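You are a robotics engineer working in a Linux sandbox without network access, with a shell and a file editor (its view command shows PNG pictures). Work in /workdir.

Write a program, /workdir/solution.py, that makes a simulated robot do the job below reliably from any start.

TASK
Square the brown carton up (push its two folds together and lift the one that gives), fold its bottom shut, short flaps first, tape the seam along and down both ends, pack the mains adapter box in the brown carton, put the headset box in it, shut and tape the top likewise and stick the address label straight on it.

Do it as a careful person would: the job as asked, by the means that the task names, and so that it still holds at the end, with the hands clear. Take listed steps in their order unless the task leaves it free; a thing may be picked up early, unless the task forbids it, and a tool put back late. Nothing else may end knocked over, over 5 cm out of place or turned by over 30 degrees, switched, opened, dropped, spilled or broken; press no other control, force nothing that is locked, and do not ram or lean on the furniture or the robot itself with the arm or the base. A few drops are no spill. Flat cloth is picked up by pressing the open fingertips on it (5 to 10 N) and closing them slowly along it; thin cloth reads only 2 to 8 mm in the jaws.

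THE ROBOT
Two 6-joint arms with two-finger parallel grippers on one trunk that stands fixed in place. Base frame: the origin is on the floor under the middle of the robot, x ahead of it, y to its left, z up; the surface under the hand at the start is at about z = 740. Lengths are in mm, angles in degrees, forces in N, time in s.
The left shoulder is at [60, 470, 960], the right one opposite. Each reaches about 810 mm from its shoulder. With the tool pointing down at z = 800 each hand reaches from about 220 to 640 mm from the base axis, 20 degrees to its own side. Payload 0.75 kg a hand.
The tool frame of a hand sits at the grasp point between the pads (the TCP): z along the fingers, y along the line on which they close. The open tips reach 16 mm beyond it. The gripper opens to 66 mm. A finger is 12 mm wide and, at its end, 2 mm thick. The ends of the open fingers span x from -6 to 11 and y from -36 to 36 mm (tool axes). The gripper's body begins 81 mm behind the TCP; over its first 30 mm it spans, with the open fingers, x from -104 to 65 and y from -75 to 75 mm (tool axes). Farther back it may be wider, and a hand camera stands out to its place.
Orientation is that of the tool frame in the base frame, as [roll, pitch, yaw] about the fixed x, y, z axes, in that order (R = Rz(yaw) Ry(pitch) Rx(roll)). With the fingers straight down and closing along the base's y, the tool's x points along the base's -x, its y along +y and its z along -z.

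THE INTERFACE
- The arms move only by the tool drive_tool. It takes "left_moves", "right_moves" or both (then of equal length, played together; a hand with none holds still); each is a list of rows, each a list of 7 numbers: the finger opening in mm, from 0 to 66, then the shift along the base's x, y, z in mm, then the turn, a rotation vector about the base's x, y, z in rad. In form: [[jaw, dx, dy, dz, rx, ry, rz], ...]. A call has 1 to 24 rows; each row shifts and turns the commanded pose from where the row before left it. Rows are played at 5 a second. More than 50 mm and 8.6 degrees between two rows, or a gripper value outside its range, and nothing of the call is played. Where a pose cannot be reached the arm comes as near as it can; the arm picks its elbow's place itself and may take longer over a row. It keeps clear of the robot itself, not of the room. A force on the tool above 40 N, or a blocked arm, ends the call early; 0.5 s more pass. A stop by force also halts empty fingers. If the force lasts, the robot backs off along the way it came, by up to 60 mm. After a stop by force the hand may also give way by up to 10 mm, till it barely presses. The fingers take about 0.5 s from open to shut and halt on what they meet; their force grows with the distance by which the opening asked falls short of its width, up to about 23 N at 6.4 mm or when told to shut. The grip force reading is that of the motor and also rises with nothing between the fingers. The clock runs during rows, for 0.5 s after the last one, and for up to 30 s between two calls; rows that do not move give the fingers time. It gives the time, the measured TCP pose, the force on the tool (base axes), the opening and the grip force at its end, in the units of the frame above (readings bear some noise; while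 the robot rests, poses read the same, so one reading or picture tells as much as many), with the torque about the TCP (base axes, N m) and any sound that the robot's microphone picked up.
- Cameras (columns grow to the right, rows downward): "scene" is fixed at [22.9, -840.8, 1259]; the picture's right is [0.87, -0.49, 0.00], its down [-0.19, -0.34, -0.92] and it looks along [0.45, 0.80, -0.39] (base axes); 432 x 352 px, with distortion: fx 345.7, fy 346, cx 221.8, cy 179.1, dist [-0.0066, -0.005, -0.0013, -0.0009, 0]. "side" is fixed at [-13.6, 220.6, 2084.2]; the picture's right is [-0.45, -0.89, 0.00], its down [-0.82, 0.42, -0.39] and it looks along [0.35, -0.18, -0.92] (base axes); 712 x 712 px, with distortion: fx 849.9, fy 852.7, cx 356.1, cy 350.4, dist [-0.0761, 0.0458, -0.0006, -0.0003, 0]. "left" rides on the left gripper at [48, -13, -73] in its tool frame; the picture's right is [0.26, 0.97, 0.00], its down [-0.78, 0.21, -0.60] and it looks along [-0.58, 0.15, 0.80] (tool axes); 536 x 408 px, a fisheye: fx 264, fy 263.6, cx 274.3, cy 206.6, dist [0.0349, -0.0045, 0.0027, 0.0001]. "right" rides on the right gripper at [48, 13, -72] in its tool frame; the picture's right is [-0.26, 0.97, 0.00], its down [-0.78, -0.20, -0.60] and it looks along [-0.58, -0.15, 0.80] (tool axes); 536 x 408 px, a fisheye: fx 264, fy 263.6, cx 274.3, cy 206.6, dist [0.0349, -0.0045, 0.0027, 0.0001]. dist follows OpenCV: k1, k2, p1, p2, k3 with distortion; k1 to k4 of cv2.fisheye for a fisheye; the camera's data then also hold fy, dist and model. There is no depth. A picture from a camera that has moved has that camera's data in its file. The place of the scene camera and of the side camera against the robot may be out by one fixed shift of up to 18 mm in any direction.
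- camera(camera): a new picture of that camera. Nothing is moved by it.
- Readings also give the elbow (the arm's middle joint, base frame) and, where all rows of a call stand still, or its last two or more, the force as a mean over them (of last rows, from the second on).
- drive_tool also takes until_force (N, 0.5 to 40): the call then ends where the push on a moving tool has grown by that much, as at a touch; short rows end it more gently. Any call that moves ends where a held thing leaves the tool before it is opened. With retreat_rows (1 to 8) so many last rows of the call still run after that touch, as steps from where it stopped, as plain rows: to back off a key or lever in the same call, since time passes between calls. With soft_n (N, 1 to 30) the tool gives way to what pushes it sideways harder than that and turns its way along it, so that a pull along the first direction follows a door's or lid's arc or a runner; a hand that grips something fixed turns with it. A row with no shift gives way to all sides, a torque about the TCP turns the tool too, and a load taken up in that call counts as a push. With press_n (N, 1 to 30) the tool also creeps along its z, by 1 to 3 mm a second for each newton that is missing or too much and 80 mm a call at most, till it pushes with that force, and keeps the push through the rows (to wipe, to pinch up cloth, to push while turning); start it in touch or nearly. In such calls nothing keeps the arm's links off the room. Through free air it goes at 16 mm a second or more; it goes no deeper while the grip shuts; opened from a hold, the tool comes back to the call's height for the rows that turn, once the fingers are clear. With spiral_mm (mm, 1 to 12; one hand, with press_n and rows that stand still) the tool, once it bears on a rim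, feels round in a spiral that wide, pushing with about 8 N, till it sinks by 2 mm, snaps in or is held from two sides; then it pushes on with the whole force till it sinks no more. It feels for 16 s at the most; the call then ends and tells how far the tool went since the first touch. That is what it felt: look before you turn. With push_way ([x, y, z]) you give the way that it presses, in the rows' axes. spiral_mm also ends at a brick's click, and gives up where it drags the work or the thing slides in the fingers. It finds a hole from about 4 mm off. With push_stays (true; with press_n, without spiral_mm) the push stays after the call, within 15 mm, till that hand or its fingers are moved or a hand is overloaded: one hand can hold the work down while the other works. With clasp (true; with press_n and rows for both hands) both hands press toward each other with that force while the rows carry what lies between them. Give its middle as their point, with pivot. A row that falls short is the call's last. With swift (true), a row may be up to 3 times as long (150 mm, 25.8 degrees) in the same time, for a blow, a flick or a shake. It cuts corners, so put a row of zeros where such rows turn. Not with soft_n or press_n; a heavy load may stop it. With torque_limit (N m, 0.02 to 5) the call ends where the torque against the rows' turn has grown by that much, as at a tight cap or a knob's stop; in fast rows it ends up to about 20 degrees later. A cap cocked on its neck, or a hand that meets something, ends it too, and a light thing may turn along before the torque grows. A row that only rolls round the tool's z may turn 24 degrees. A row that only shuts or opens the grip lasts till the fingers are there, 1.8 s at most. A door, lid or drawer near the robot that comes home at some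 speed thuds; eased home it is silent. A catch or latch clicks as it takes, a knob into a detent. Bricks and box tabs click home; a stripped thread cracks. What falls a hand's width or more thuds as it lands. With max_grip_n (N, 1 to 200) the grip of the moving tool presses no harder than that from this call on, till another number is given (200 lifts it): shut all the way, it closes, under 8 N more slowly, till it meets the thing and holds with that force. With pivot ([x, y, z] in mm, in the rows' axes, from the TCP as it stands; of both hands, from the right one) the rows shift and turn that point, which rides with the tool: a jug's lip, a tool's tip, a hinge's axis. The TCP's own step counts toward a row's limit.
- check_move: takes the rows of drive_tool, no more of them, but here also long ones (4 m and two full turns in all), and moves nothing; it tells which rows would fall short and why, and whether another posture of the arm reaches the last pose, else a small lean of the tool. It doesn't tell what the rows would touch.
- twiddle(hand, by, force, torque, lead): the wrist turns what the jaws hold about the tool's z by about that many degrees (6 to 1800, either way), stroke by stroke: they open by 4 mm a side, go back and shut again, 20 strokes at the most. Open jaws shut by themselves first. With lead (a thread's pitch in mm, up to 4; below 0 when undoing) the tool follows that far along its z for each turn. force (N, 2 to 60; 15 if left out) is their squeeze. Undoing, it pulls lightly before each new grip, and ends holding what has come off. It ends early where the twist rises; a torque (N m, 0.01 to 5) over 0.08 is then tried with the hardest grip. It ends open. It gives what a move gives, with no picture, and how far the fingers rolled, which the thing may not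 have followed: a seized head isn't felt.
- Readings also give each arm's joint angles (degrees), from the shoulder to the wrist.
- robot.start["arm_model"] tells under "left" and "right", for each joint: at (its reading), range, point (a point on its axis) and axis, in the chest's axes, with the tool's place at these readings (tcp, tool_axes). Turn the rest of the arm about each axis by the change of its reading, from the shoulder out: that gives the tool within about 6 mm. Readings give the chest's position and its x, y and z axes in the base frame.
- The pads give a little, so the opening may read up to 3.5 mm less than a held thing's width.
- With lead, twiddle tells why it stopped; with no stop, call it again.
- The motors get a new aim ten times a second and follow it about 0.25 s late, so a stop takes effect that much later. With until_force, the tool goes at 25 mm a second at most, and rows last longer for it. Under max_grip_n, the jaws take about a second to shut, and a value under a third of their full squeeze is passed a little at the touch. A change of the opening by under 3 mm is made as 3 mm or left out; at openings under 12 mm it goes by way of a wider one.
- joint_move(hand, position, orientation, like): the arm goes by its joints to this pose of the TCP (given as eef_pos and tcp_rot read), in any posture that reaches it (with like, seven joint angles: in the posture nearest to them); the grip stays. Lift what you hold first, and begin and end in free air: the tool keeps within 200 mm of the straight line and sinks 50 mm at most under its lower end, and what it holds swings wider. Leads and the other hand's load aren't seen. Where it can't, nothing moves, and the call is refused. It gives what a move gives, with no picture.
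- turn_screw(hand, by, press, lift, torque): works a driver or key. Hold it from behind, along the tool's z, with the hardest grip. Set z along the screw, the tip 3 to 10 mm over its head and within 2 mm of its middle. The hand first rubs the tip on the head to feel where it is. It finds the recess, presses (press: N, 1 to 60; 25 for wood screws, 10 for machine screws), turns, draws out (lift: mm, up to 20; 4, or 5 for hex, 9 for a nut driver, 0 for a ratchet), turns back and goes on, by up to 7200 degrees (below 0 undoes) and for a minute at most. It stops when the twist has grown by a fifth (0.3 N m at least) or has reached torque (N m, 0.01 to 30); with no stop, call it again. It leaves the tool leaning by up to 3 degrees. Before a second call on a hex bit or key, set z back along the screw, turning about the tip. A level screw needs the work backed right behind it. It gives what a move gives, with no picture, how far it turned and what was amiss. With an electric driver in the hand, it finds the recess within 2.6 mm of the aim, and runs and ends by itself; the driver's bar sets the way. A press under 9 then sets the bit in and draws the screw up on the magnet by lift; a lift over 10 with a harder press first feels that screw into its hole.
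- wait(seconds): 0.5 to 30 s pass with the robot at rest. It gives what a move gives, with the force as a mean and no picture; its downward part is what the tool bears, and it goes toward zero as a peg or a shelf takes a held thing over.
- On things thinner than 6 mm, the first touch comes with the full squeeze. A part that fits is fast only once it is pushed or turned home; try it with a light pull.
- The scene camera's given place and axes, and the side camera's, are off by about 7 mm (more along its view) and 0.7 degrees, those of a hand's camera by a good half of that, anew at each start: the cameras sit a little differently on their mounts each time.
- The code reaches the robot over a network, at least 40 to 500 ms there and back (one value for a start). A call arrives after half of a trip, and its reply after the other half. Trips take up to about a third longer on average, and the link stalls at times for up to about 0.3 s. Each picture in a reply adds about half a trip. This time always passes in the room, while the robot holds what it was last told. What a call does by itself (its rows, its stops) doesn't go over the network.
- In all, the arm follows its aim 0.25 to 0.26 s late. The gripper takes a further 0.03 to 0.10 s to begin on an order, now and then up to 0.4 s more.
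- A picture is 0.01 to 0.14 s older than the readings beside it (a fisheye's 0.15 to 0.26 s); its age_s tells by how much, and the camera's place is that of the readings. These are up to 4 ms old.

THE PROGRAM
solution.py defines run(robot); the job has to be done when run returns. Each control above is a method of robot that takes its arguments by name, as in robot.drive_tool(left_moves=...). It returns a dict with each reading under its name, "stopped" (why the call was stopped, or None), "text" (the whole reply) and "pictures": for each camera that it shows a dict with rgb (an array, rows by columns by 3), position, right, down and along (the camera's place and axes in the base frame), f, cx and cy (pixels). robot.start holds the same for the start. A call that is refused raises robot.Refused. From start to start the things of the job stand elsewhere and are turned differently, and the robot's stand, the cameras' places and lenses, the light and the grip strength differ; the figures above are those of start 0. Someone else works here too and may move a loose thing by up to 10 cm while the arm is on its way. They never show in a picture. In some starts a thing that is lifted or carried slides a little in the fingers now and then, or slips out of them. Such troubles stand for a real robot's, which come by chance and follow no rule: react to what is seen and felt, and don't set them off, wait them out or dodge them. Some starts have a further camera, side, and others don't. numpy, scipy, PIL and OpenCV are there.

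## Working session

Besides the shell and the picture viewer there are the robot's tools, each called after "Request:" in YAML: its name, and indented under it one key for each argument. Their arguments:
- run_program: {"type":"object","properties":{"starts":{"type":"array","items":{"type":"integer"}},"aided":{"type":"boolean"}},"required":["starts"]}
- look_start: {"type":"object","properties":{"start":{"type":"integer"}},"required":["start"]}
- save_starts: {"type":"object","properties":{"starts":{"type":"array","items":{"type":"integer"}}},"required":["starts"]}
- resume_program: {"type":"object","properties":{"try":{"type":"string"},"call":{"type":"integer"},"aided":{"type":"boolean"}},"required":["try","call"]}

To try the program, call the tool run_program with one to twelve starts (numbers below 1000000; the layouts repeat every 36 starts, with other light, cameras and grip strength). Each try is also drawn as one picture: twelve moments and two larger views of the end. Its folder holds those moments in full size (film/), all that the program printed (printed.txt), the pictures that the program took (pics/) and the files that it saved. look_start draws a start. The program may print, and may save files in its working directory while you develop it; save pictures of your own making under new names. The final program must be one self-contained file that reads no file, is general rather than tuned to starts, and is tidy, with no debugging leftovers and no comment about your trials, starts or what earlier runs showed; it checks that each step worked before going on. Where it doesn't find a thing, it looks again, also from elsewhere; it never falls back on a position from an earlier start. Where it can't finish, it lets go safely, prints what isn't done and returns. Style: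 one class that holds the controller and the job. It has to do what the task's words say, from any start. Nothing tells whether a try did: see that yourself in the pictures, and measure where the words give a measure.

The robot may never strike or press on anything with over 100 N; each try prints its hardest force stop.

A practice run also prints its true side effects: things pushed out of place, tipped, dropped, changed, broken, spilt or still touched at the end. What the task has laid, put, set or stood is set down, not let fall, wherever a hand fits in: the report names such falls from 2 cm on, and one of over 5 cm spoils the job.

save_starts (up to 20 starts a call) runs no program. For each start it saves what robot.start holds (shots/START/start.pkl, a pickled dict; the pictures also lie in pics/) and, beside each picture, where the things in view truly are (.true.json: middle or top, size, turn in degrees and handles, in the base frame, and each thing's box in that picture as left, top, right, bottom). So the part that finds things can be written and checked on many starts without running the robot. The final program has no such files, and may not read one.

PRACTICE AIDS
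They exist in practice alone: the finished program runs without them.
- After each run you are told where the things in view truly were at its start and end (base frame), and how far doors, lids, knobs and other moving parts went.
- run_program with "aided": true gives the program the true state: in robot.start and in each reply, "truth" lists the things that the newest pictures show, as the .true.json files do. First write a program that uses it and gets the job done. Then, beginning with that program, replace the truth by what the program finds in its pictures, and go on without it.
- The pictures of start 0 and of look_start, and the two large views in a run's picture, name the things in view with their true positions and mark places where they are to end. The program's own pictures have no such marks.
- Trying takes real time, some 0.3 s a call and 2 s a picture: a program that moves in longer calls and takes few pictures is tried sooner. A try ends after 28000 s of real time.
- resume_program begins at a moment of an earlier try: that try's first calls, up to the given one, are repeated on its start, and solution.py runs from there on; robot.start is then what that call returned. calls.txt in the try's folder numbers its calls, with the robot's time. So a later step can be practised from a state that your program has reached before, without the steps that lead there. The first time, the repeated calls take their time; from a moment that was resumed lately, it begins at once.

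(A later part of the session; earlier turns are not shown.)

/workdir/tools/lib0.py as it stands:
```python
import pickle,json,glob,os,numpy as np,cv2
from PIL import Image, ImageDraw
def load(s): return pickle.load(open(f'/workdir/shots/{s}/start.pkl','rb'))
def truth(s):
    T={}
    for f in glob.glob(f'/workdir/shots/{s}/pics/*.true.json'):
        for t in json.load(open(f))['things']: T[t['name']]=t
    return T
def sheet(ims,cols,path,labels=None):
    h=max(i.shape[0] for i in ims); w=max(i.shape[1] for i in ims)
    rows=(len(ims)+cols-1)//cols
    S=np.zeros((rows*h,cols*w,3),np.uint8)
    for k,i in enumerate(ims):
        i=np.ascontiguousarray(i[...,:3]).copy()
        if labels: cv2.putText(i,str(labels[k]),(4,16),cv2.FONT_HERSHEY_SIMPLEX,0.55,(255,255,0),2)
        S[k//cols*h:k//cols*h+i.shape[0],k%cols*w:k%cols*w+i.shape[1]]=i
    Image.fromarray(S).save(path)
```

```bash
cd /workdir; echo ------; cat tools/dev.py
```

```text
------
import numpy as np, cv2, pickle, os, json
from scipy.spatial.transform import Rotation as Rot
np.set_printoptions(precision=1,suppress=True,linewidth=200)
A=lambda *a: np.array(a,float)
X,Y,Z=np.eye(3)
def rot(axis,deg): return Rot.from_rotvec(np.asarray(axis,float)/np.linalg.norm(axis)*np.radians(deg)).as_matrix()
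def unit(v): v=np.asarray(v,float); return v/np.linalg.norm(v)
def frame(z,y):
    z=unit(z); y=unit(np.asarray(y,float)-z*np.dot(y,z)); return np.column_stack([np.cross(y,z),y,z])
def frame_x(z,x):
    z=unit(z); x=unit(np.asarray(x,float)-z*np.dot(x,z)); return np.column_stack([x,np.cross(z,x),z])
DOWN=np.diag([-1.,1,-1])
SH={'left':A(60,470,960),'right':A(60,-470,960)}
SG={'left':-1,'right':1}
LO=A(-175,-104,2,-175,-105,-175); HI=A(175,70,178,175,126,175)
def fk(h,q,full=False):
    s=SG[h]; R1=rot(Z,s*q[0]); el=SH[h]+R1@rot(Y,q[1])@A(60,0,300)
    R3=R1@rot(Y,q[1]+q[2]); w=el+R3[:,2]*300
    R=R3@rot(Z,s*q[3])@rot(Y,q[4])@rot(Z,s*q[5]); p=w+R[:,2]*199.7
    return (p,R,el,w) if full else (p,R)
def ik(h,p,R,like=None,both=False):
    s=SG[h]; w=p-R[:,2]*199.7-SH[h]; az=np.degrees(np.arctan2(w[1],w[0])); r=np.hypot(w[0],w[1]); d=np.linalg.norm(w); a=305.94;b=300
    if d>a+b: return None
    base=np.degrees(np.arctan2(r,w[2])); al=np.degrees(np.arccos((a*a+d*d-b*b)/(2*a*d))); be=np.degrees(np.arccos((b*b+d*d-a*a)/(2*b*d)))
    q2=base-al-11.31; q3=base+be-q2
    M=(rot(Z,az)@rot(Y,q2+q3)).T@R; out=[]
    for sg in (1,-1):
        q5=sg*np.degrees(np.arccos(np.clip(M[2,2],-1,1))); q4=np.degrees(np.arctan2(sg*M[1,2],sg*M[0,2])); q6=np.degrees(np.arctan2(sg*M[2,1],-sg*M[2,0]))
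        out.append(A(s*az,q2,q3,s*q4,q5,s*q6))
    if both: return out
    if like is None: return out[0]
    return min(out,key=lambda q:np.abs(q-like).sum())
def margin(q): return -99 if q is None else float(np.minimum(q-LO,HI-q).min())
def project(c,P):
    P=np.atleast_2d(P)-c['position']; x=P@c['right']; y=P@c['down']; z=P@c['along']; k=c['dist']
    if c['model']=='fisheye':
        r=np.hypot(x,y)+1e-9; t=np.arctan2(r,z); t2=t*t; td=t*(1+t2*(k[0]+t2*(k[1]+t2*(k[2]+t2*k[3])))); u,v=x/r*td,y/r*td
    else:
        x=x/z;y=y/z; r2=x*x+y*y; g=1+r2*(k[0]+r2*(k[1]+r2*k[4])); u=x*g+2*k[2]*x*y+k[3]*(r2+2*x*x); v=y*g+k[2]*(r2+2*y*y)+2*k[3]*x*y
    return np.stack([c['cx']+c['f']*u,c['cy']+c['fy']*v],-1)
def rays(c,uv):
    uv=np.atleast_2d(uv).astype(float); u=(uv[:,0]-c['cx'])/c['f']; v=(uv[:,1]-c['cy'])/c['fy']; k=c['dist']
    if c['model']=='fisheye':
        td=np.hypot(u,v)+1e-9; t=td.copy()
        for _ in range(8): t2=t*t; t=td/(1+t2*(k[0]+t2*(k[1]+t2*(k[2]+t2*k[3]))))
        d=np.stack([u/td*np.sin(t),v/td*np.sin(t),np.cos(t)],-1)
    else:
        x,y=u.copy(),v.copy()
        for _ in range(8):
            r2=x*x+y*y; g=1+r2*(k[0]+r2*(k[1]+r2*k[4])); x,y=(u-2*k[2]*x*y-k[3]*(r2+2*x*x))/g,(v-k[2]*(r2+2*y*y)-2*k[3]*x*y)/g
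        d=np.stack([x,y,np.ones_like(x)],-1); d/=np.linalg.norm(d,axis=1)[:,None]
    return d@np.array([c['right'],c['down'],c['along']])
def onplane(c,uv,z):
    d=rays(c,uv); return c['position']+d*((z-c['position'][2])/d[:,2])[:,None]
def ortho(c,x0,x1,y0,y1,z,res=1.):
    xs=np.arange(x1,x0,-res); ys=np.arange(y1,y0,-res); XX,YY=np.meshgrid(xs,ys,indexing='ij')
    P=np.stack([XX,YY,np.full_like(XX,z)],-1).reshape(-1,3); uv=project(c,P); uv[(P-c['position'])@c['along']<1]=-9
    return cv2.remap(c['rgb'],uv.reshape(*XX.shape,2).astype(np.float32),None,cv2.INTER_CUBIC)
def watchdog(limit):
    import threading,sys
    def end(): print('WATCHDOG'); sys.stdout.flush(); os._exit(3)
    t=threading.Timer(limit,end); t.daemon=True; t.start()
OFF17={'left':A(.95,-.03,.32,-.84,-2.1,2.24),'right':A(.49,-.11,.22,-4.19,1.65,-.78)}
def slerp(Ra,Rb,t): return Rot.from_rotvec(Rot.from_matrix(Rb@Ra.T).as_rotvec()*t).as_matrix()@Ra
class Dev:
    def __init__(s,robot,off=None,limit=420):
        watchdog(limit)
        s.robot=robot; s.r=robot.start; s.cq={}; s.jaw={}; s.T={}; s.n=0; s.off=off or {h:np.zeros(6) for h in SH}
        s.take(robot.start)
        for h in SH: s.sync(h); s.jaw[h]=66. if s.r[h+'_finger_gap']>62 else 0.
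    def take(s,r):
        if 'left_eef_pos' in r: s.r=r
        for t in r.get('truth') or []: s.T[t['name'].replace('brown carton ','').replace('brown ','')]=t
    def sync(s,h): s.cq[h]=s.q(h)
    def q(s,h): return np.delete(A(*s.r[h+'_joint angles']),2)+s.off[h]
    def pose(s,h): return fk(h,s.q(h))
    def cmd(s,h): return fk(h,s.cq[h])
    def force(s,h): return A(*s.r[h+'_ft_force'])
    def pic(s,*cams,tag=''):
        out=[]
        for c in cams:
            r=s.robot.camera(camera=c); s.take(r); p=r['pictures'][c]; out.append(p)
            s.n+=1; pickle.dump(dict(p=p,r={k:v for k,v in s.r.items() if k not in('pictures','truth')},T=dict(s.T),cam=c),open(f'p{s.n:03d}_{tag}_{c}.pkl','wb'))
        return out
    def go(s,left=None,right=None,step=30,turn=6,**kw):
        """left/right: list of waypoints (p,R,jaw); None parts keep the last. Equal count if both."""
        W={h:w for h,w in (('left',left),('right',right)) if w is not None}
        W={h:(w if isinstance(w,list) else [w]) for h,w in W.items()}
        rows={h:[] for h in W}; cur={h:s.cmd(h) for h in W}; Q={h:[s.cq[h]] for h in W}
        for i in range(len(next(iter(W.values())))):
            D={}
            for h in W:
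                w=tuple(W[h][i])+(None,)*3; p=cur[h][0] if w[0] is None else np.asarray(w[0],float); R=cur[h][1] if w[1] is None else w[1]
                if w[2] is not None: s.jaw[h]=float(w[2])
                D[h]=(cur[h],(p,R)); cur[h]=(p,R)
            n=max(1,*[int(np.ceil(max(np.linalg.norm(b[0]-a[0])/step,np.degrees(Rot.from_matrix(b[1]@a[1].T).magnitude())/turn)-1e-6)) for a,b in D.values()])
            for h,(a,b) in D.items():
                for t in np.arange(1,n+1)/n:
                    q=ik(h,a[0]+(b[0]-a[0])*t,slerp(a[1],b[1],t),Q[h][-1])
                    if q is None or margin(q-s.off[h])<0 or np.abs(q-Q[h][-1]).max()>60: raise RuntimeError(f'{h} unreachable wp{i} t{t:.2f} {b[0]} q={q} from {Q[h][-1]}')
                    p0,R0=fk(h,Q[h][-1]-s.off[h]); p1,R1=fk(h,q-s.off[h]); Q[h].append(q)
                    rows[h].append([s.jaw[h],*map(float,p1-p0),*map(float,Rot.from_matrix(R1@R0.T).as_rotvec())])
        return s.play(rows,Q,**kw)
    def jgo(s,left=None,right=None,rate=6,like={},**kw):
        W={h:w for h,w in (('left',left),('right',right)) if w is not None}; T={}
        for h,w in W.items():
            T[h]=ik(h,w[0],w[1],like.get(h,s.cq[h]))
            if len(w)>2 and w[2] is not None: s.jaw[h]=float(w[2])
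        for n in range(1,200):
            Q={h:[s.cq[h]+(T[h]-s.cq[h])*t for t in np.arange(n+1)/n] for h in W}; rows={}
            for h in W:
                P=[fk(h,q-s.off[h]) for q in Q[h]]; rows[h]=[[s.jaw[h],*map(float,b[0]-a[0]),*map(float,Rot.from_matrix(b[1]@a[1].T).as_rotvec())] for a,b in zip(P,P[1:])]
            M=np.array(sum(rows.values(),[]))
            if np.linalg.norm(M[:,1:4],axis=1).max()<40 and np.linalg.norm(M[:,4:],axis=1).max()<.14 and max(np.abs(T[h]-s.cq[h]).max() for h in W)/n<9: break
        return s.play(rows,Q,**kw)
    def play(s,rows,Q,**kw):
        W=rows; N=len(next(iter(rows.values())))
        for i in range(0,N,24):
            r=s.robot.drive_tool(**{h+'_moves':rows[h][i:i+24] for h in W},**kw); s.take(r)
            extra={k:v for k,v in r.items() if k not in s.robot.start and k!='truth' and 'joints allow' not in k and 'mean force' not in k}
            if r['stopped'] or extra: print('  !',str(r['stopped'] or extra)[:170])
            if r['stopped'] or any('out of reach' in k for k in extra):
                for h in W: s.sync(h)
                return r['stopped'] or 'short'
        for h in W: s.cq[h]=Q[h][-1]
    def one(s,h,*w,**kw): return s.go(**{h:list(w[0]) if isinstance(w[0],list) else w},**kw)
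    def by(s,h,d,jaw=None,**kw): return s.go(**{h:(s.cmd(h)[0]+np.asarray(d,float),None,jaw)},**kw)
    def trim(s,h,p=None,n=1):
        p=s.cmd(h)[0] if p is None else p
        for _ in range(n): s.by(h,p-s.pose(h)[0])
    def grip(s,h,jaw,**kw): return s.go(**{h:[(None,None,jaw)]*3},**kw)
    def wait(s,t): s.take(s.robot.wait(seconds=t))
    def jm(s,h,p,R,like=None):
        q=ik(h,p,R,s.cq[h] if like is None else like); p,R=fk(h,q-s.off[h])
        r=s.robot.joint_move(hand=h,position=[float(v) for v in p],orientation=[float(v) for v in Rot.from_matrix(R).as_euler('xyz',degrees=True)],like=[float(v) for v in np.insert(q-s.off[h],2,0)]); s.take(r); s.cq[h]=q
        if r['stopped']: print('  !',r['stopped'])
    def say(s,tag,hands=('left','right')):
        o=f"{tag} t={s.r['time_s']:.0f}"
        for h in hands:
            p,R=s.pose(h); o+=f" |{h[0]} {p.round().astype(int)} e{(p-s.cmd(h)[0]).round().astype(int)} F{s.force(h).round().astype(int)} g{s.r[h+'_finger_gap']:.0f}"
        print(o)
    def angles(s):
        g=lambda n:'%4s'%(int(s.T[n]['now']) if n in s.T else '?'); c=s.T['carton']
        return f"c{A(*c['centre']).astype(int)} yaw{c['yaw']:.0f} tilt{c['tilt']} walls"+''.join(g(n+' wall') for n in('left','back','right'))+' botFBLR'+''.join(g(n+' bottom flap') for n in('front','back','left','right'))+' top'+''.join(g(n+' top flap') for n in('front','back','left','right'))
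```

```bash
cd /workdir; cat tools/sq.py; echo -----; cat tools/servo.py; echo ----; cat tools/show.py; ls runs | tail -20
```

```text
from dev import *
def runno(): return int(os.path.basename(os.getcwd()).split('_')[0])
def hand(e,tilt,mode='o'):
    z=np.sin(np.radians(tilt))*e-np.cos(np.radians(tilt))*Z
    R=frame_x(z,-e); P=np.array([(11,0,16),(-1,0,16),(-6,0,3)])@R.T
    return R,(66 if mode=='o' else 0),e*(P@e).max()+Z*P[:,2].min()
class Sq:
    def __init__(s,d,lt=15,rt=25):
        s.d=d; c=d.T['carton']; s.e=e=rot(Z,c['yaw'])@X; s.n=rot(Z,90)@e; s.c=A(*c['centre'][:2],740); s.L=s.c-112*e; s.F=s.c+262*e
        s.RL,_,s.ol=hand(e,lt); s.RR,_,s.orr=hand(-e,rt)
    def pl(s,a,z): return (s.L+s.e*a+Z*z-s.ol,s.RL,66)
    def pr(s,a,z): return (s.F-s.e*a+Z*z-s.orr,s.RR,66)
    def arc(s,th,inn=0,dn=0):
        t=np.radians(th); return s.pr(152-152*np.cos(t)+inn,152*np.sin(t)-dn)
    def pop(s):
        d=s.d; pl,pr=s.pl,s.pr
        d.go(left=pl(-12,60),right=pr(-12,60),step=40,turn=8); d.go(left=pl(-12,8),right=pr(-12,8),step=15)
        s.zl=zl=pl(0,8)[0][2]-d.pose('left')[0][2]+1; zr=pr(0,8)[0][2]-d.pose('right')[0][2]+1
        d.go(left=pl(-12,zl),right=pr(-12,zr)); d.go(left=pl(14,zl),right=pr(14,zr),step=5)
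        d.go(right=pr(20,45),step=8)
        for a in range(26,62,6):
            if d.T['left wall']['now']>8: break
            if d.go(left=pl(8+a/2,zl),right=pr(a,45),step=6): break
        d.go(left=[pl(12,zl)]*4,right=[s.arc(t,14) for t in(30,40,50,60)],step=12)
    def setl(q,t):
        q.RL=frame_x(np.sin(np.radians(t))*q.e-np.cos(np.radians(t))*Z,-q.n); P=np.array([(5,2,16),(5,-2,16)])@q.RL.T; q.ol=q.e*(P@q.e).max()+Z*P[:,2].min()
        q.pl=lambda a,z:(q.L+q.e*a+Z*z-q.ol,q.RL,0)
    def edge(q,th,tilt,inn=0,dn=0):
        t=np.radians(th); R=hand(-q.e,tilt)[0]; F=q.c+q.e*(107+146*np.cos(t)+3)+Z*(3.5+146*np.sin(t)+3)
        return (F-q.e*inn-Z*dn-R@A(-12,0,-12),R,66)
def pointing(az,down,up='h'):
    z=rot(Z,az)@rot(Y,down)@X
    return frame_x(z,-Z if up=='h' else Z)
def C(d,n): return A(*d.T[n]['centre'])
def stage1(d):
    q=Sq(d,25,20); q.setl(25); q.pop()
    q.setl(34); d.go(left=q.pl(11,q.zl+1),right=q.arc(76,10,4),step=8); print(d.angles())
    d.go(left=[q.pl(8,q.zl+1),q.pl(3,q.zl+1),q.pl(0,q.zl+1),q.pl(-8,10)],right=[q.arc(65,4),q.arc(50,0),q.arc(40,-4),q.arc(28,-30,-20)],step=8)
    d.go(left=q.pl(-60,200),right=q.arc(40,-40,-110),step=40); return q
def standup(d,q,to=A(400,-110,0)):
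    d.pic('side'); print(d.angles())
    e,n=q.e,q.n; hinge=C(d,'back bottom flap')+37*n-45*e
    Rp=lambda a:frame_x(np.sin(np.radians(a))*n-np.cos(np.radians(a))*Z,e)
    z=Rp(45)[:,2]; p=hinge-75*n
    d.go(right=[(p-70*z+40*Z,Rp(45),66),(p-30*z,Rp(45),66),(p+8*z,Rp(45),66)],step=25,turn=8); d.say('in',['right'])
    arc=lambda a:hinge+64*(-np.cos(np.radians(a))*n+np.sin(np.radians(a))*Z)
    d.go(right=[(arc(5),None,40),(arc(15),None,25),(arc(30),None,12),(arc(45),None,0),(arc(45),None,0)],step=8); d.say('pinch',['right']); print(d.angles())
    d.go(right=[(hinge-50*n+140*Z,Rp(35)),(A(to[0]-30,to[1],995),Rp(0)),(A(to[0],to[1],1000),Rp(-15))],step=20,turn=5); d.pic('side','scene'); print(d.angles())
    d.go(right=(A(to[0],to[1],975),Rp(-15)),step=8); d.say('down',['right']); print(d.angles())
    d.go(right=[(None,None,20),(None,None,40),(None,None,66)]); d.by('right',A(10,0,60)); d.by('right',A(-40,-120,30)); d.pic('side','scene'); print(d.angles())
def standup(d,q,to=A(400,-60,0),yawin=20,side=1):
    d.pic('side'); print(d.angles())
    e,n=q.e,q.n; th=np.radians(d.T['left wall']['now']); c=C(d,'carton'); L=c-110*e
    F=c+e*(107+146*np.cos(th)+3)+Z*(146*np.sin(th)+3)
    # carton frame K: columns (toward L, toward bottom, normal)
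    def K(g): a=-np.cos(np.radians(g))*e-np.sin(np.radians(g))*Z; return np.column_stack([a,-n,np.cross(a,-n)])
    G=frame_x(A(np.cos(np.radians(yawin)),-np.sin(np.radians(yawin)),0),side*Y); g0=A(14,15,0)
    P=lambda F,K_,back=0:(F+K_@(g0-back*G[:,2]),K_@G)
    d.go(right=[(P(F,K(30),70)[0]+60*Z,K(30)@G,66),P(F,K(30),50),P(F,K(30))],step=25,turn=8); d.say('in',['right']); print(d.q('right'))
    Fl=lambda g:L+370*(np.cos(np.radians(g))*e+np.sin(np.radians(g))*Z)
    d.go(right=[P(F+10*Z,K(28))+(30,),P(Fl(17)-8*e,K(24))+(0,),P(Fl(20),K(20)),P(Fl(20),K(20))],step=10); d.say('pinch',['right']); print(d.angles())
    a=Y; K1=np.column_stack([a,Z,np.cross(a,Z)]); F1=to-185*a+865*Z
    d.go(right=[P(Fl(20)+80*Z,K(5)),P(F1+110*Z,slerp(K(5),K1,.5)),P(F1+60*Z,K1)],step=20,turn=6); d.pic('side','scene'); print(d.angles(),d.q('right'))
    d.go(right=P(F1-3*Z,K1),step=8); d.say('down',['right']); print(d.angles())
    d.go(right=[(None,None,15),(None,None,25),(None,None,40),(None,None,66)]); d.go(right=[P(F1,K1,60),P(F1+100*Z,K1,80)]); d.pic('side','scene'); print(d.angles())
class Sleeve:
    def __init__(s,d):
        s.d=d; f,b=C(d,'carton'),C(d,'back wall'); s.c=(f+b)/2; s.c[2]=0; s.th=d.T['left wall']['now']
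        s.az=np.degrees(np.arctan2(*(b-f)[1::-1]))-s.th
    def pinch(s,h,th,az,c=None,up=0,jaw=None,tilt=30,off=35):
        c=s.c if c is None else c; sg=1 if h=='left' else -1; e=rot(Z,az)@X; dl=rot(Z,az+th)@X
        z=sg*dl*np.sin(np.radians(tilt))-Z*np.cos(np.radians(tilt))
        return (c-sg*108*e+sg*off*dl+Z*975-z*up,frame_x(z,-sg*dl*s.fs[h]),jaw)
    fs={'left':1,'right':1}
    def both(s,W,**kw): return s.d.go(**{h:[s.pinch(h,*w[:2],**w[2]) for w in W] for h in SH},**kw)
-----
import sys; sys.path.insert(0,'/workdir/tools')
from dev import *
from scipy.optimize import least_squares
np.set_printoptions(precision=2)
def grav(h,q):
    p,R,el,w=fk(h,q,True); s=SG[h]; R1=rot(Z,s*q[0]); R3=R1@rot(Y,q[1]+q[2]); R4=R3@rot(Z,s*q[3])
    ax=[s*Z,R1[:,1],R1[:,1],s*R3[:,2],R4[:,1],s*R[:,2]]; pt=[SH[h],SH[h],el,w,w,w]; c=w+R[:,2]*80
    return np.array([sum(m*np.cross(P-pt[j],-Z)@ax[j]/100 for m,P,jm in((1.,el,1),(.6,w,2),(.9,c,5)) if j<=jm) for j in range(6)])
for run in sys.argv[1:]:
    L=pickle.load(open(f'runs/{run}/log.pkl','rb'))
    for h in SH:
        q0,qc,qm=[np.array([l[h][i] for l in L]) for i in range(3)]; k=np.arange(len(L))%5
        prev=np.vstack([q0[:1],qm[:-1]]); G=np.array([grav(h,q) for q in qm]); P=[fk(h,q) for q in qc]
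        def res(x):
            out=[]
            for i in range(len(L)):
                if k[i]==4: continue
                p,R=P[i]; q=ik(h,p+x[:3],R@Rot.from_rotvec(np.radians(x[3:6])).as_matrix(),qc[i])+G[i]*A(0,x[12],x[13],x[14],x[14],0)
                b=x[6:12]+abs(G[i])*A(0,x[15],x[16],0,0,0)
                out.append(qm[i]-np.clip(prev[i],q-b,q+b))
            return np.array(out)
        r=least_squares(lambda x:res(x).ravel(),np.r_[np.zeros(6),.3*np.ones(6),np.zeros(5)]); E=res(r.x)
        print(run,h,r.x[:6],r.x[6:12],(r.x[12:]*10),'G',G.mean(0),'\n  rms',E.std(0),'big',E[::4].std(0))
----
import sys,glob,pickle; sys.path.insert(0,'/workdir/tools')
from lib0 import *
run=sorted(glob.glob('/workdir/runs/%s*'%(sys.argv[1] if sys.argv[1]!='-' else '')))[-1]
pat=sys.argv[2].split(','); cols=int(sys.argv[3]) if len(sys.argv)>3 else 3; W=int(sys.argv[4]) if len(sys.argv)>4 else 536
fs=sorted(set(f for p in pat for f in glob.glob(f'{run}/p*{p}*.pkl')))
ims=[]
for f in fs:
    im=pickle.load(open(f,'rb'))['p']['rgb']
    if len(sys.argv)>5: b=list(map(int,sys.argv[5].split(','))); im=im[b[1]:b[3],b[0]:b[2]]
    k=W/im.shape[1]; ims.append(cv2.resize(im,None,fx=k,fy=k,interpolation=cv2.INTER_CUBIC if k>1 else cv2.INTER_AREA))
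sheet(ims,cols,'/workdir/view/a.png',[os.path.basename(f)[1:-4] for f in fs]); print(run,len(fs))
012_start17
013_start17
014_start17
015_start17
016_start17
017_start17
018_start17
019_start17
020_start17
021_start17
022_start17
023_start0
023_start17
024_start17
025_start17
026_start17
027_start17
027_start24
028_start17
028_start24
```

```bash
cd /workdir; ls runs/026_start17 runs/024_start17; cat runs/026_start17/printed.txt; cat runs/024_start17/printed.txt; cat solution.py; python3 tools/show.py 026 _ 3 500
```

```text
runs/024_start17:
calls.txt
film
film.png
p001__side.pkl
p002__side.pkl
p003__scene.pkl
p004__side.pkl
p005__scene.pkl
pics
printed.txt
solution.py

runs/026_start17:
calls.txt
film
film.png
p001__side.pkl
p002__scene.pkl
p003__side.pkl
p004__scene.pkl
p005__side.pkl
p006__scene.pkl
pics
printed.txt
solution.py
[395. -56.   0.] 16.9 -91.57848992513522
above t=59 |l [ 404   37 1011] e[4 2 4] F[-2  3  1] g44 |r [ 393 -150 1014] e[ 9 -6 12] F[4 0 9] g44
in t=61 |l [410  23 975] e[3 5 0] F[-6  7 -1] g44 |r [ 401 -141 1012] e[ 18 -11  37] F[ 1 -8 26] g43
pinch t=62 |l [411  23 974] e[ 3  4 -1] F[-7  7  1] g2 |r [ 397 -134 1013] e[14 -4 38] F[ 0 -4 22] g0
c[363  26 866] yaw-92 tilt90 walls  20 159  20 botFBLR   0   8   0  -6 top  -1  -2   0   0
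90 t=67 |l [427  49 975] e[-3 -3  0] F[-7  8  0] g2 |r [ 363 -167  981] e[ 3 -3  6] F[-8 -5 -2] g0
c[315 -55 867] yaw-84 tilt90 walls  81  98  81 botFBLR   0   4   0  -7 top   1   1   0  -1
c[323 -56 866] yaw-81 tilt90 walls  80  99  80 botFBLR   0   4   0  -8 top   0   0   0  -1
c[327 -57 867] yaw-78 tilt90 walls  77 102  77 botFBLR   0   4   0  -9 top   0   0   0  -1
c[330 -56 867] yaw-77 tilt90 walls  76 103  76 botFBLR   0   4   0  -9 top   0   0   0  -1
c[332 -23 866] yaw-70 tilt90 walls  46 133  46 botFBLR   1   4  -1 -14 top   0   0   0  -1
c[363  -7 745] yaw-91 tilt0 walls  83  97   ? botFBLR   0   0   0   ? top   0   0   0   ?
c[361  -2 742] yaw-90 tilt0 walls  28 151   ? botFBLR   0   0   0   ? top   0   0   0   0
in t=30 |r [ 343 -230  817] e[-3 -2  8] F[-4 -3  4] g66
[ 19.9  25.4 146.1 129.2  57.  -93.2]
pinch t=33 |r [ 344 -226  865] e[-2  1  2] F[ 3  2 -8] g7
c[360   8 780] yaw-90 tilt19 walls   2 178   ? botFBLR   0   0   0   ? top   0   0   0   0
c[396  19 920] yaw-91 tilt91 walls   2 178   2 botFBLR   0   0   0   0 top   0   0   0   0 [  9.2  14.4 122.3  81.5  67.7  47.2]
down t=41 |r [ 400 -229  887] e[ 0  2 10] F[0 1 2] g7
c[400  21 869] yaw-91 tilt91 walls   2 178   2 botFBLR   0   0   0   0 top   0   0   0   0
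c[375  17 866] yaw-93 tilt90 walls  16 163  16 botFBLR   0   0   0   0 top   0   0   0   0
import sys; sys.path.insert(0,'/workdir/tools')
from sq import *
def run(robot):
    d=Dev(robot); rng=np.random.default_rng(1); log=[]
    for i in range(14):
        W={}
        for h in SH:
            for _ in range(200):
                p=A(rng.uniform(280,450),-SG[h]*rng.uniform(150,420),rng.uniform(930,1100)); R=rot(rng.normal(size=3),rng.uniform(0,50))@DOWN
                q=ik(h,p,R)
                if margin(q)>15 and q[4]>20: W[h]=(p,R); break
        q0={h:d.cq[h] for h in SH}; d.jgo(**W,like={h:ik(h,*W[h]) for h in W}); log.append({h:(q0[h],d.cq[h],d.q(h),d.force(h)) for h in SH})
        for k in range(3):
            q0={h:d.cq[h] for h in SH}; s=(25,8,3)[k]
            d.go(**{h:(d.cmd(h)[0]+s*unit(rng.normal(size=3)),rot(rng.normal(size=3),s/4)@d.cmd(h)[1]) for h in SH},step=10); log.append({h:(q0[h],d.cq[h],d.q(h),d.force(h)) for h in SH})
        q0={h:d.cq[h] for h in SH}; d.wait(1); log.append({h:(q0[h],d.cq[h],d.q(h),d.force(h)) for h in SH})
    pickle.dump(log,open('log.pkl','wb'))
/workdir/runs/026_start17 6
```

View /workdir/view/a.png

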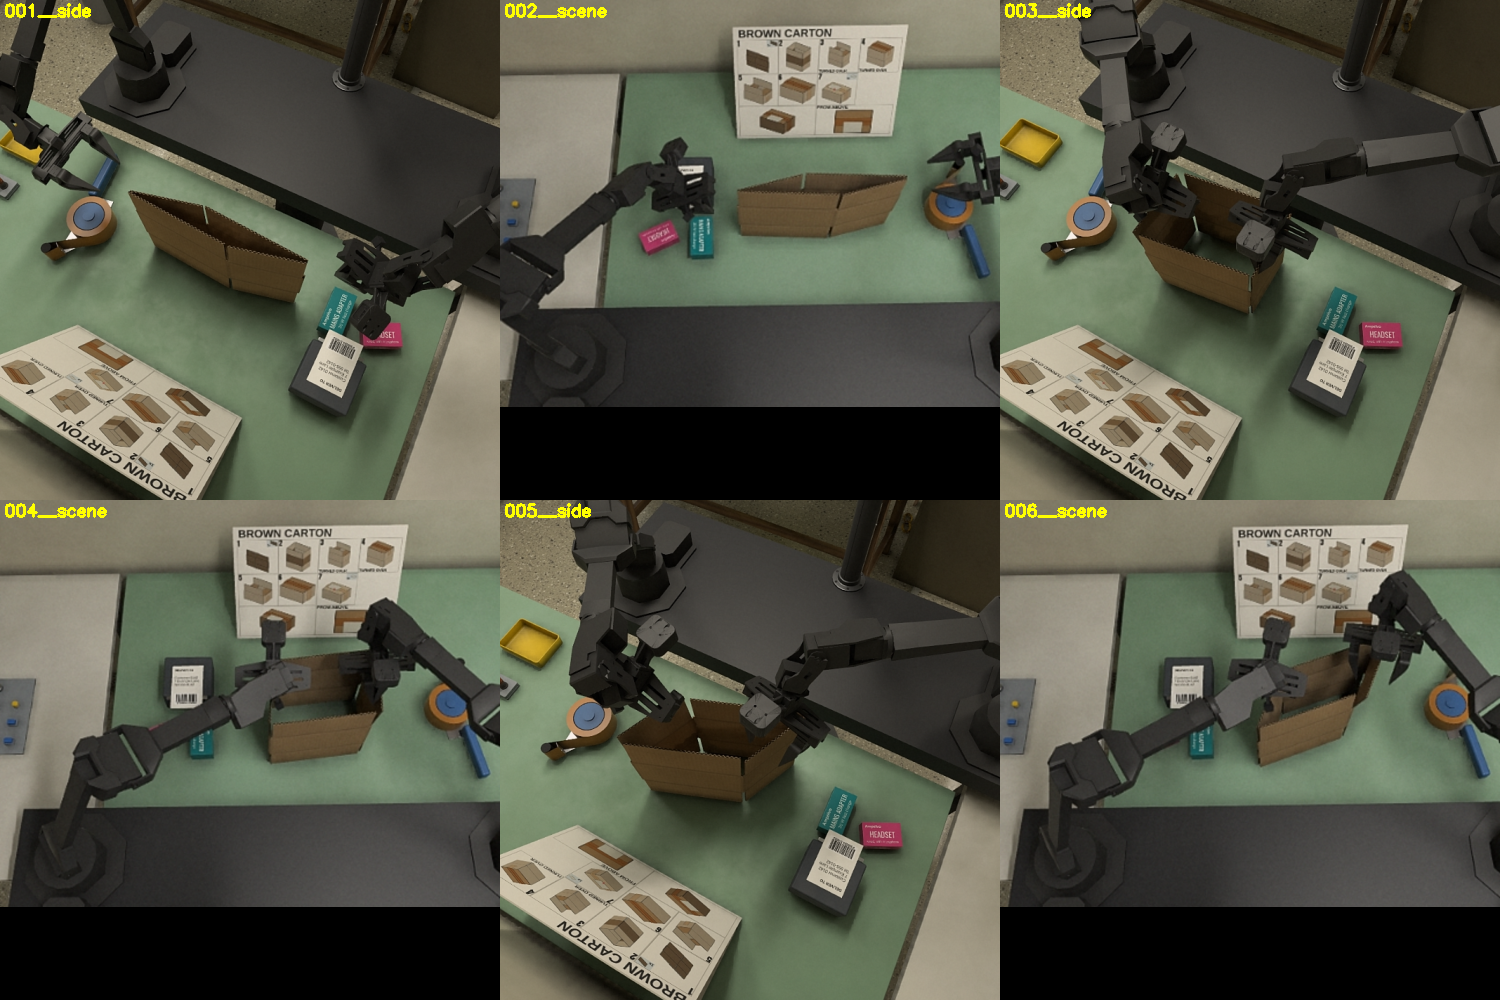

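View /workdir/start0/pics/000_side.png

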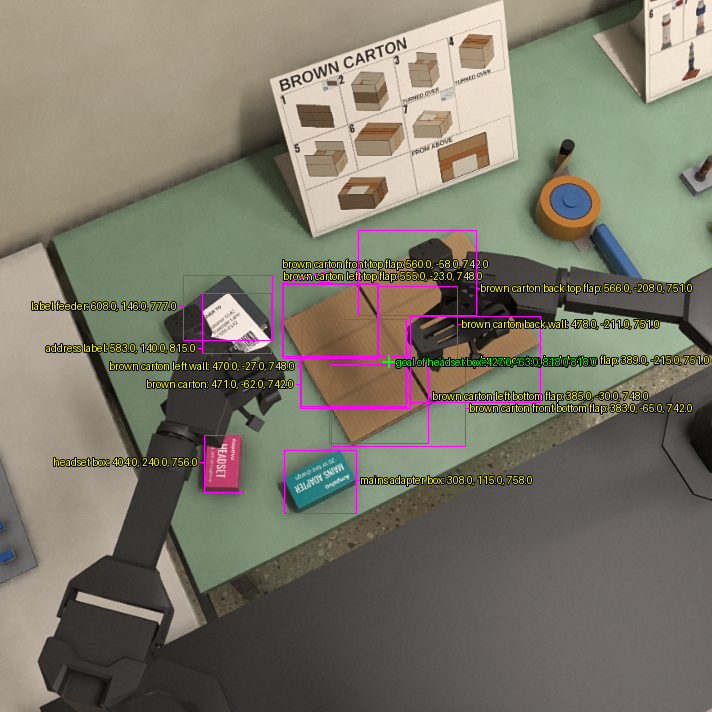

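```bash
cd /workdir; cat runs/026_start17/solution.py; head -30 runs/024_start17/calls.txt | cut -c1-150; python3 tools/servo.py 028_start17 028_start24
```

```text
import sys; sys.path.insert(0,'/workdir/tools')
from sq import *
def run(robot):
    d=Dev(robot,OFF17); d.pic('side','scene'); s=Sleeve(d); print(s.c,s.th,s.az)
    d.by('right',A(0,0,70))
    d.jgo(**{h:s.pinch(h,s.th,s.az,up=80,jaw=44) for h in SH}); s.both([(s.th,s.az,dict(up=40))],turn=8); d.trim('left'); d.trim('right'); d.say('above')
    s.both([(s.th,s.az,{})],step=10); d.say('in'); s.both([(s.th,s.az,dict(jaw=0))]*3); d.say('pinch'); print(d.angles())
    s.both([(t,s.az+(-90-s.az)*(t-s.th)/(90-s.th),{}) for t in (30,45,60,75,90)],turn=5); d.say('90'); print(d.angles()); d.pic('side','scene')
    for t in (55,70,78):
        s.both([(t,-90,{}),(92,-90,{})],turn=5); print(d.angles())
    s.both([(75,-90,{}),(75,-90,dict(jaw=66)),(75,-90,dict(up=60))],turn=5); d.pic('side','scene'); print(d.angles())
1 3.2 s drive_tool
2 4.8 s drive_tool
3 6.1 s drive_tool
4 8.1 s drive_tool
5 10.4 s drive_tool
6 11.7 s drive_tool
7 12.7 s drive_tool
8 16.2 s drive_tool
9 18.1 s drive_tool
10 23.1 s drive_tool
11 25.0 s drive_tool
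12 25.4 s camera
13 30.2 s drive_tool
14 32.7 s drive_tool
15 37.8 s drive_tool
16 38.2 s camera
17 38.7 s camera
18 41.3 s drive_tool
19 43.0 s drive_tool
20 45.3 s drive_tool
21 45.7 s camera
22 46.2 s camera
028_start17 left [ 0.89  0.55  7.26  0.28 -1.18 -0.06] [ 0.36  0.14 -0.29  0.14  0.17  0.36] [1.45 1.   5.32 0.64 1.85] G [ 0.    7.04  4.29 -0.11 -0.09  0.  ] 
  rms [0.1  0.11 0.18 0.14 0.21 0.19] big [0.1  0.1  0.13 0.13 0.23 0.22]
028_start17 right [ 1.77  2.09 13.09 -1.41 -0.78  0.04] [0.25 0.21 0.28 0.14 0.13 0.33] [1.25 1.45 6.08 0.58 0.52] G [0.   5.46 4.47 0.03 0.08 0.  ] 
  rms [0.12 0.09 0.14 0.17 0.17 0.2 ] big [0.16 0.09 0.17 0.2  0.2  0.15]
028_start24 left [ 1.36 -0.63  7.42  0.83 -0.82 -0.13] [0.4  0.21 0.22 0.21 0.15 0.31] [1.31 1.01 5.51 0.59 0.59] G [ 0.    7.06  4.29 -0.12 -0.09  0.  ] 
  rms [0.13 0.12 0.17 0.16 0.19 0.2 ] big [0.14 0.15 0.16 0.16 0.15 0.22]
028_start24 right [ 0.98 -0.21 12.7  -1.26 -1.02  0.  ] [ 0.3  -0.03 -0.79  0.19  0.16  0.36] [1.21 1.57 7.69 1.06 3.21] G [0.   5.4  4.47 0.03 0.08 0.  ] 
  rms [0.14 0.17 0.21 0.14 0.18 0.23] big [0.17 0.22 0.31 0.19 0.2  0.23]
```

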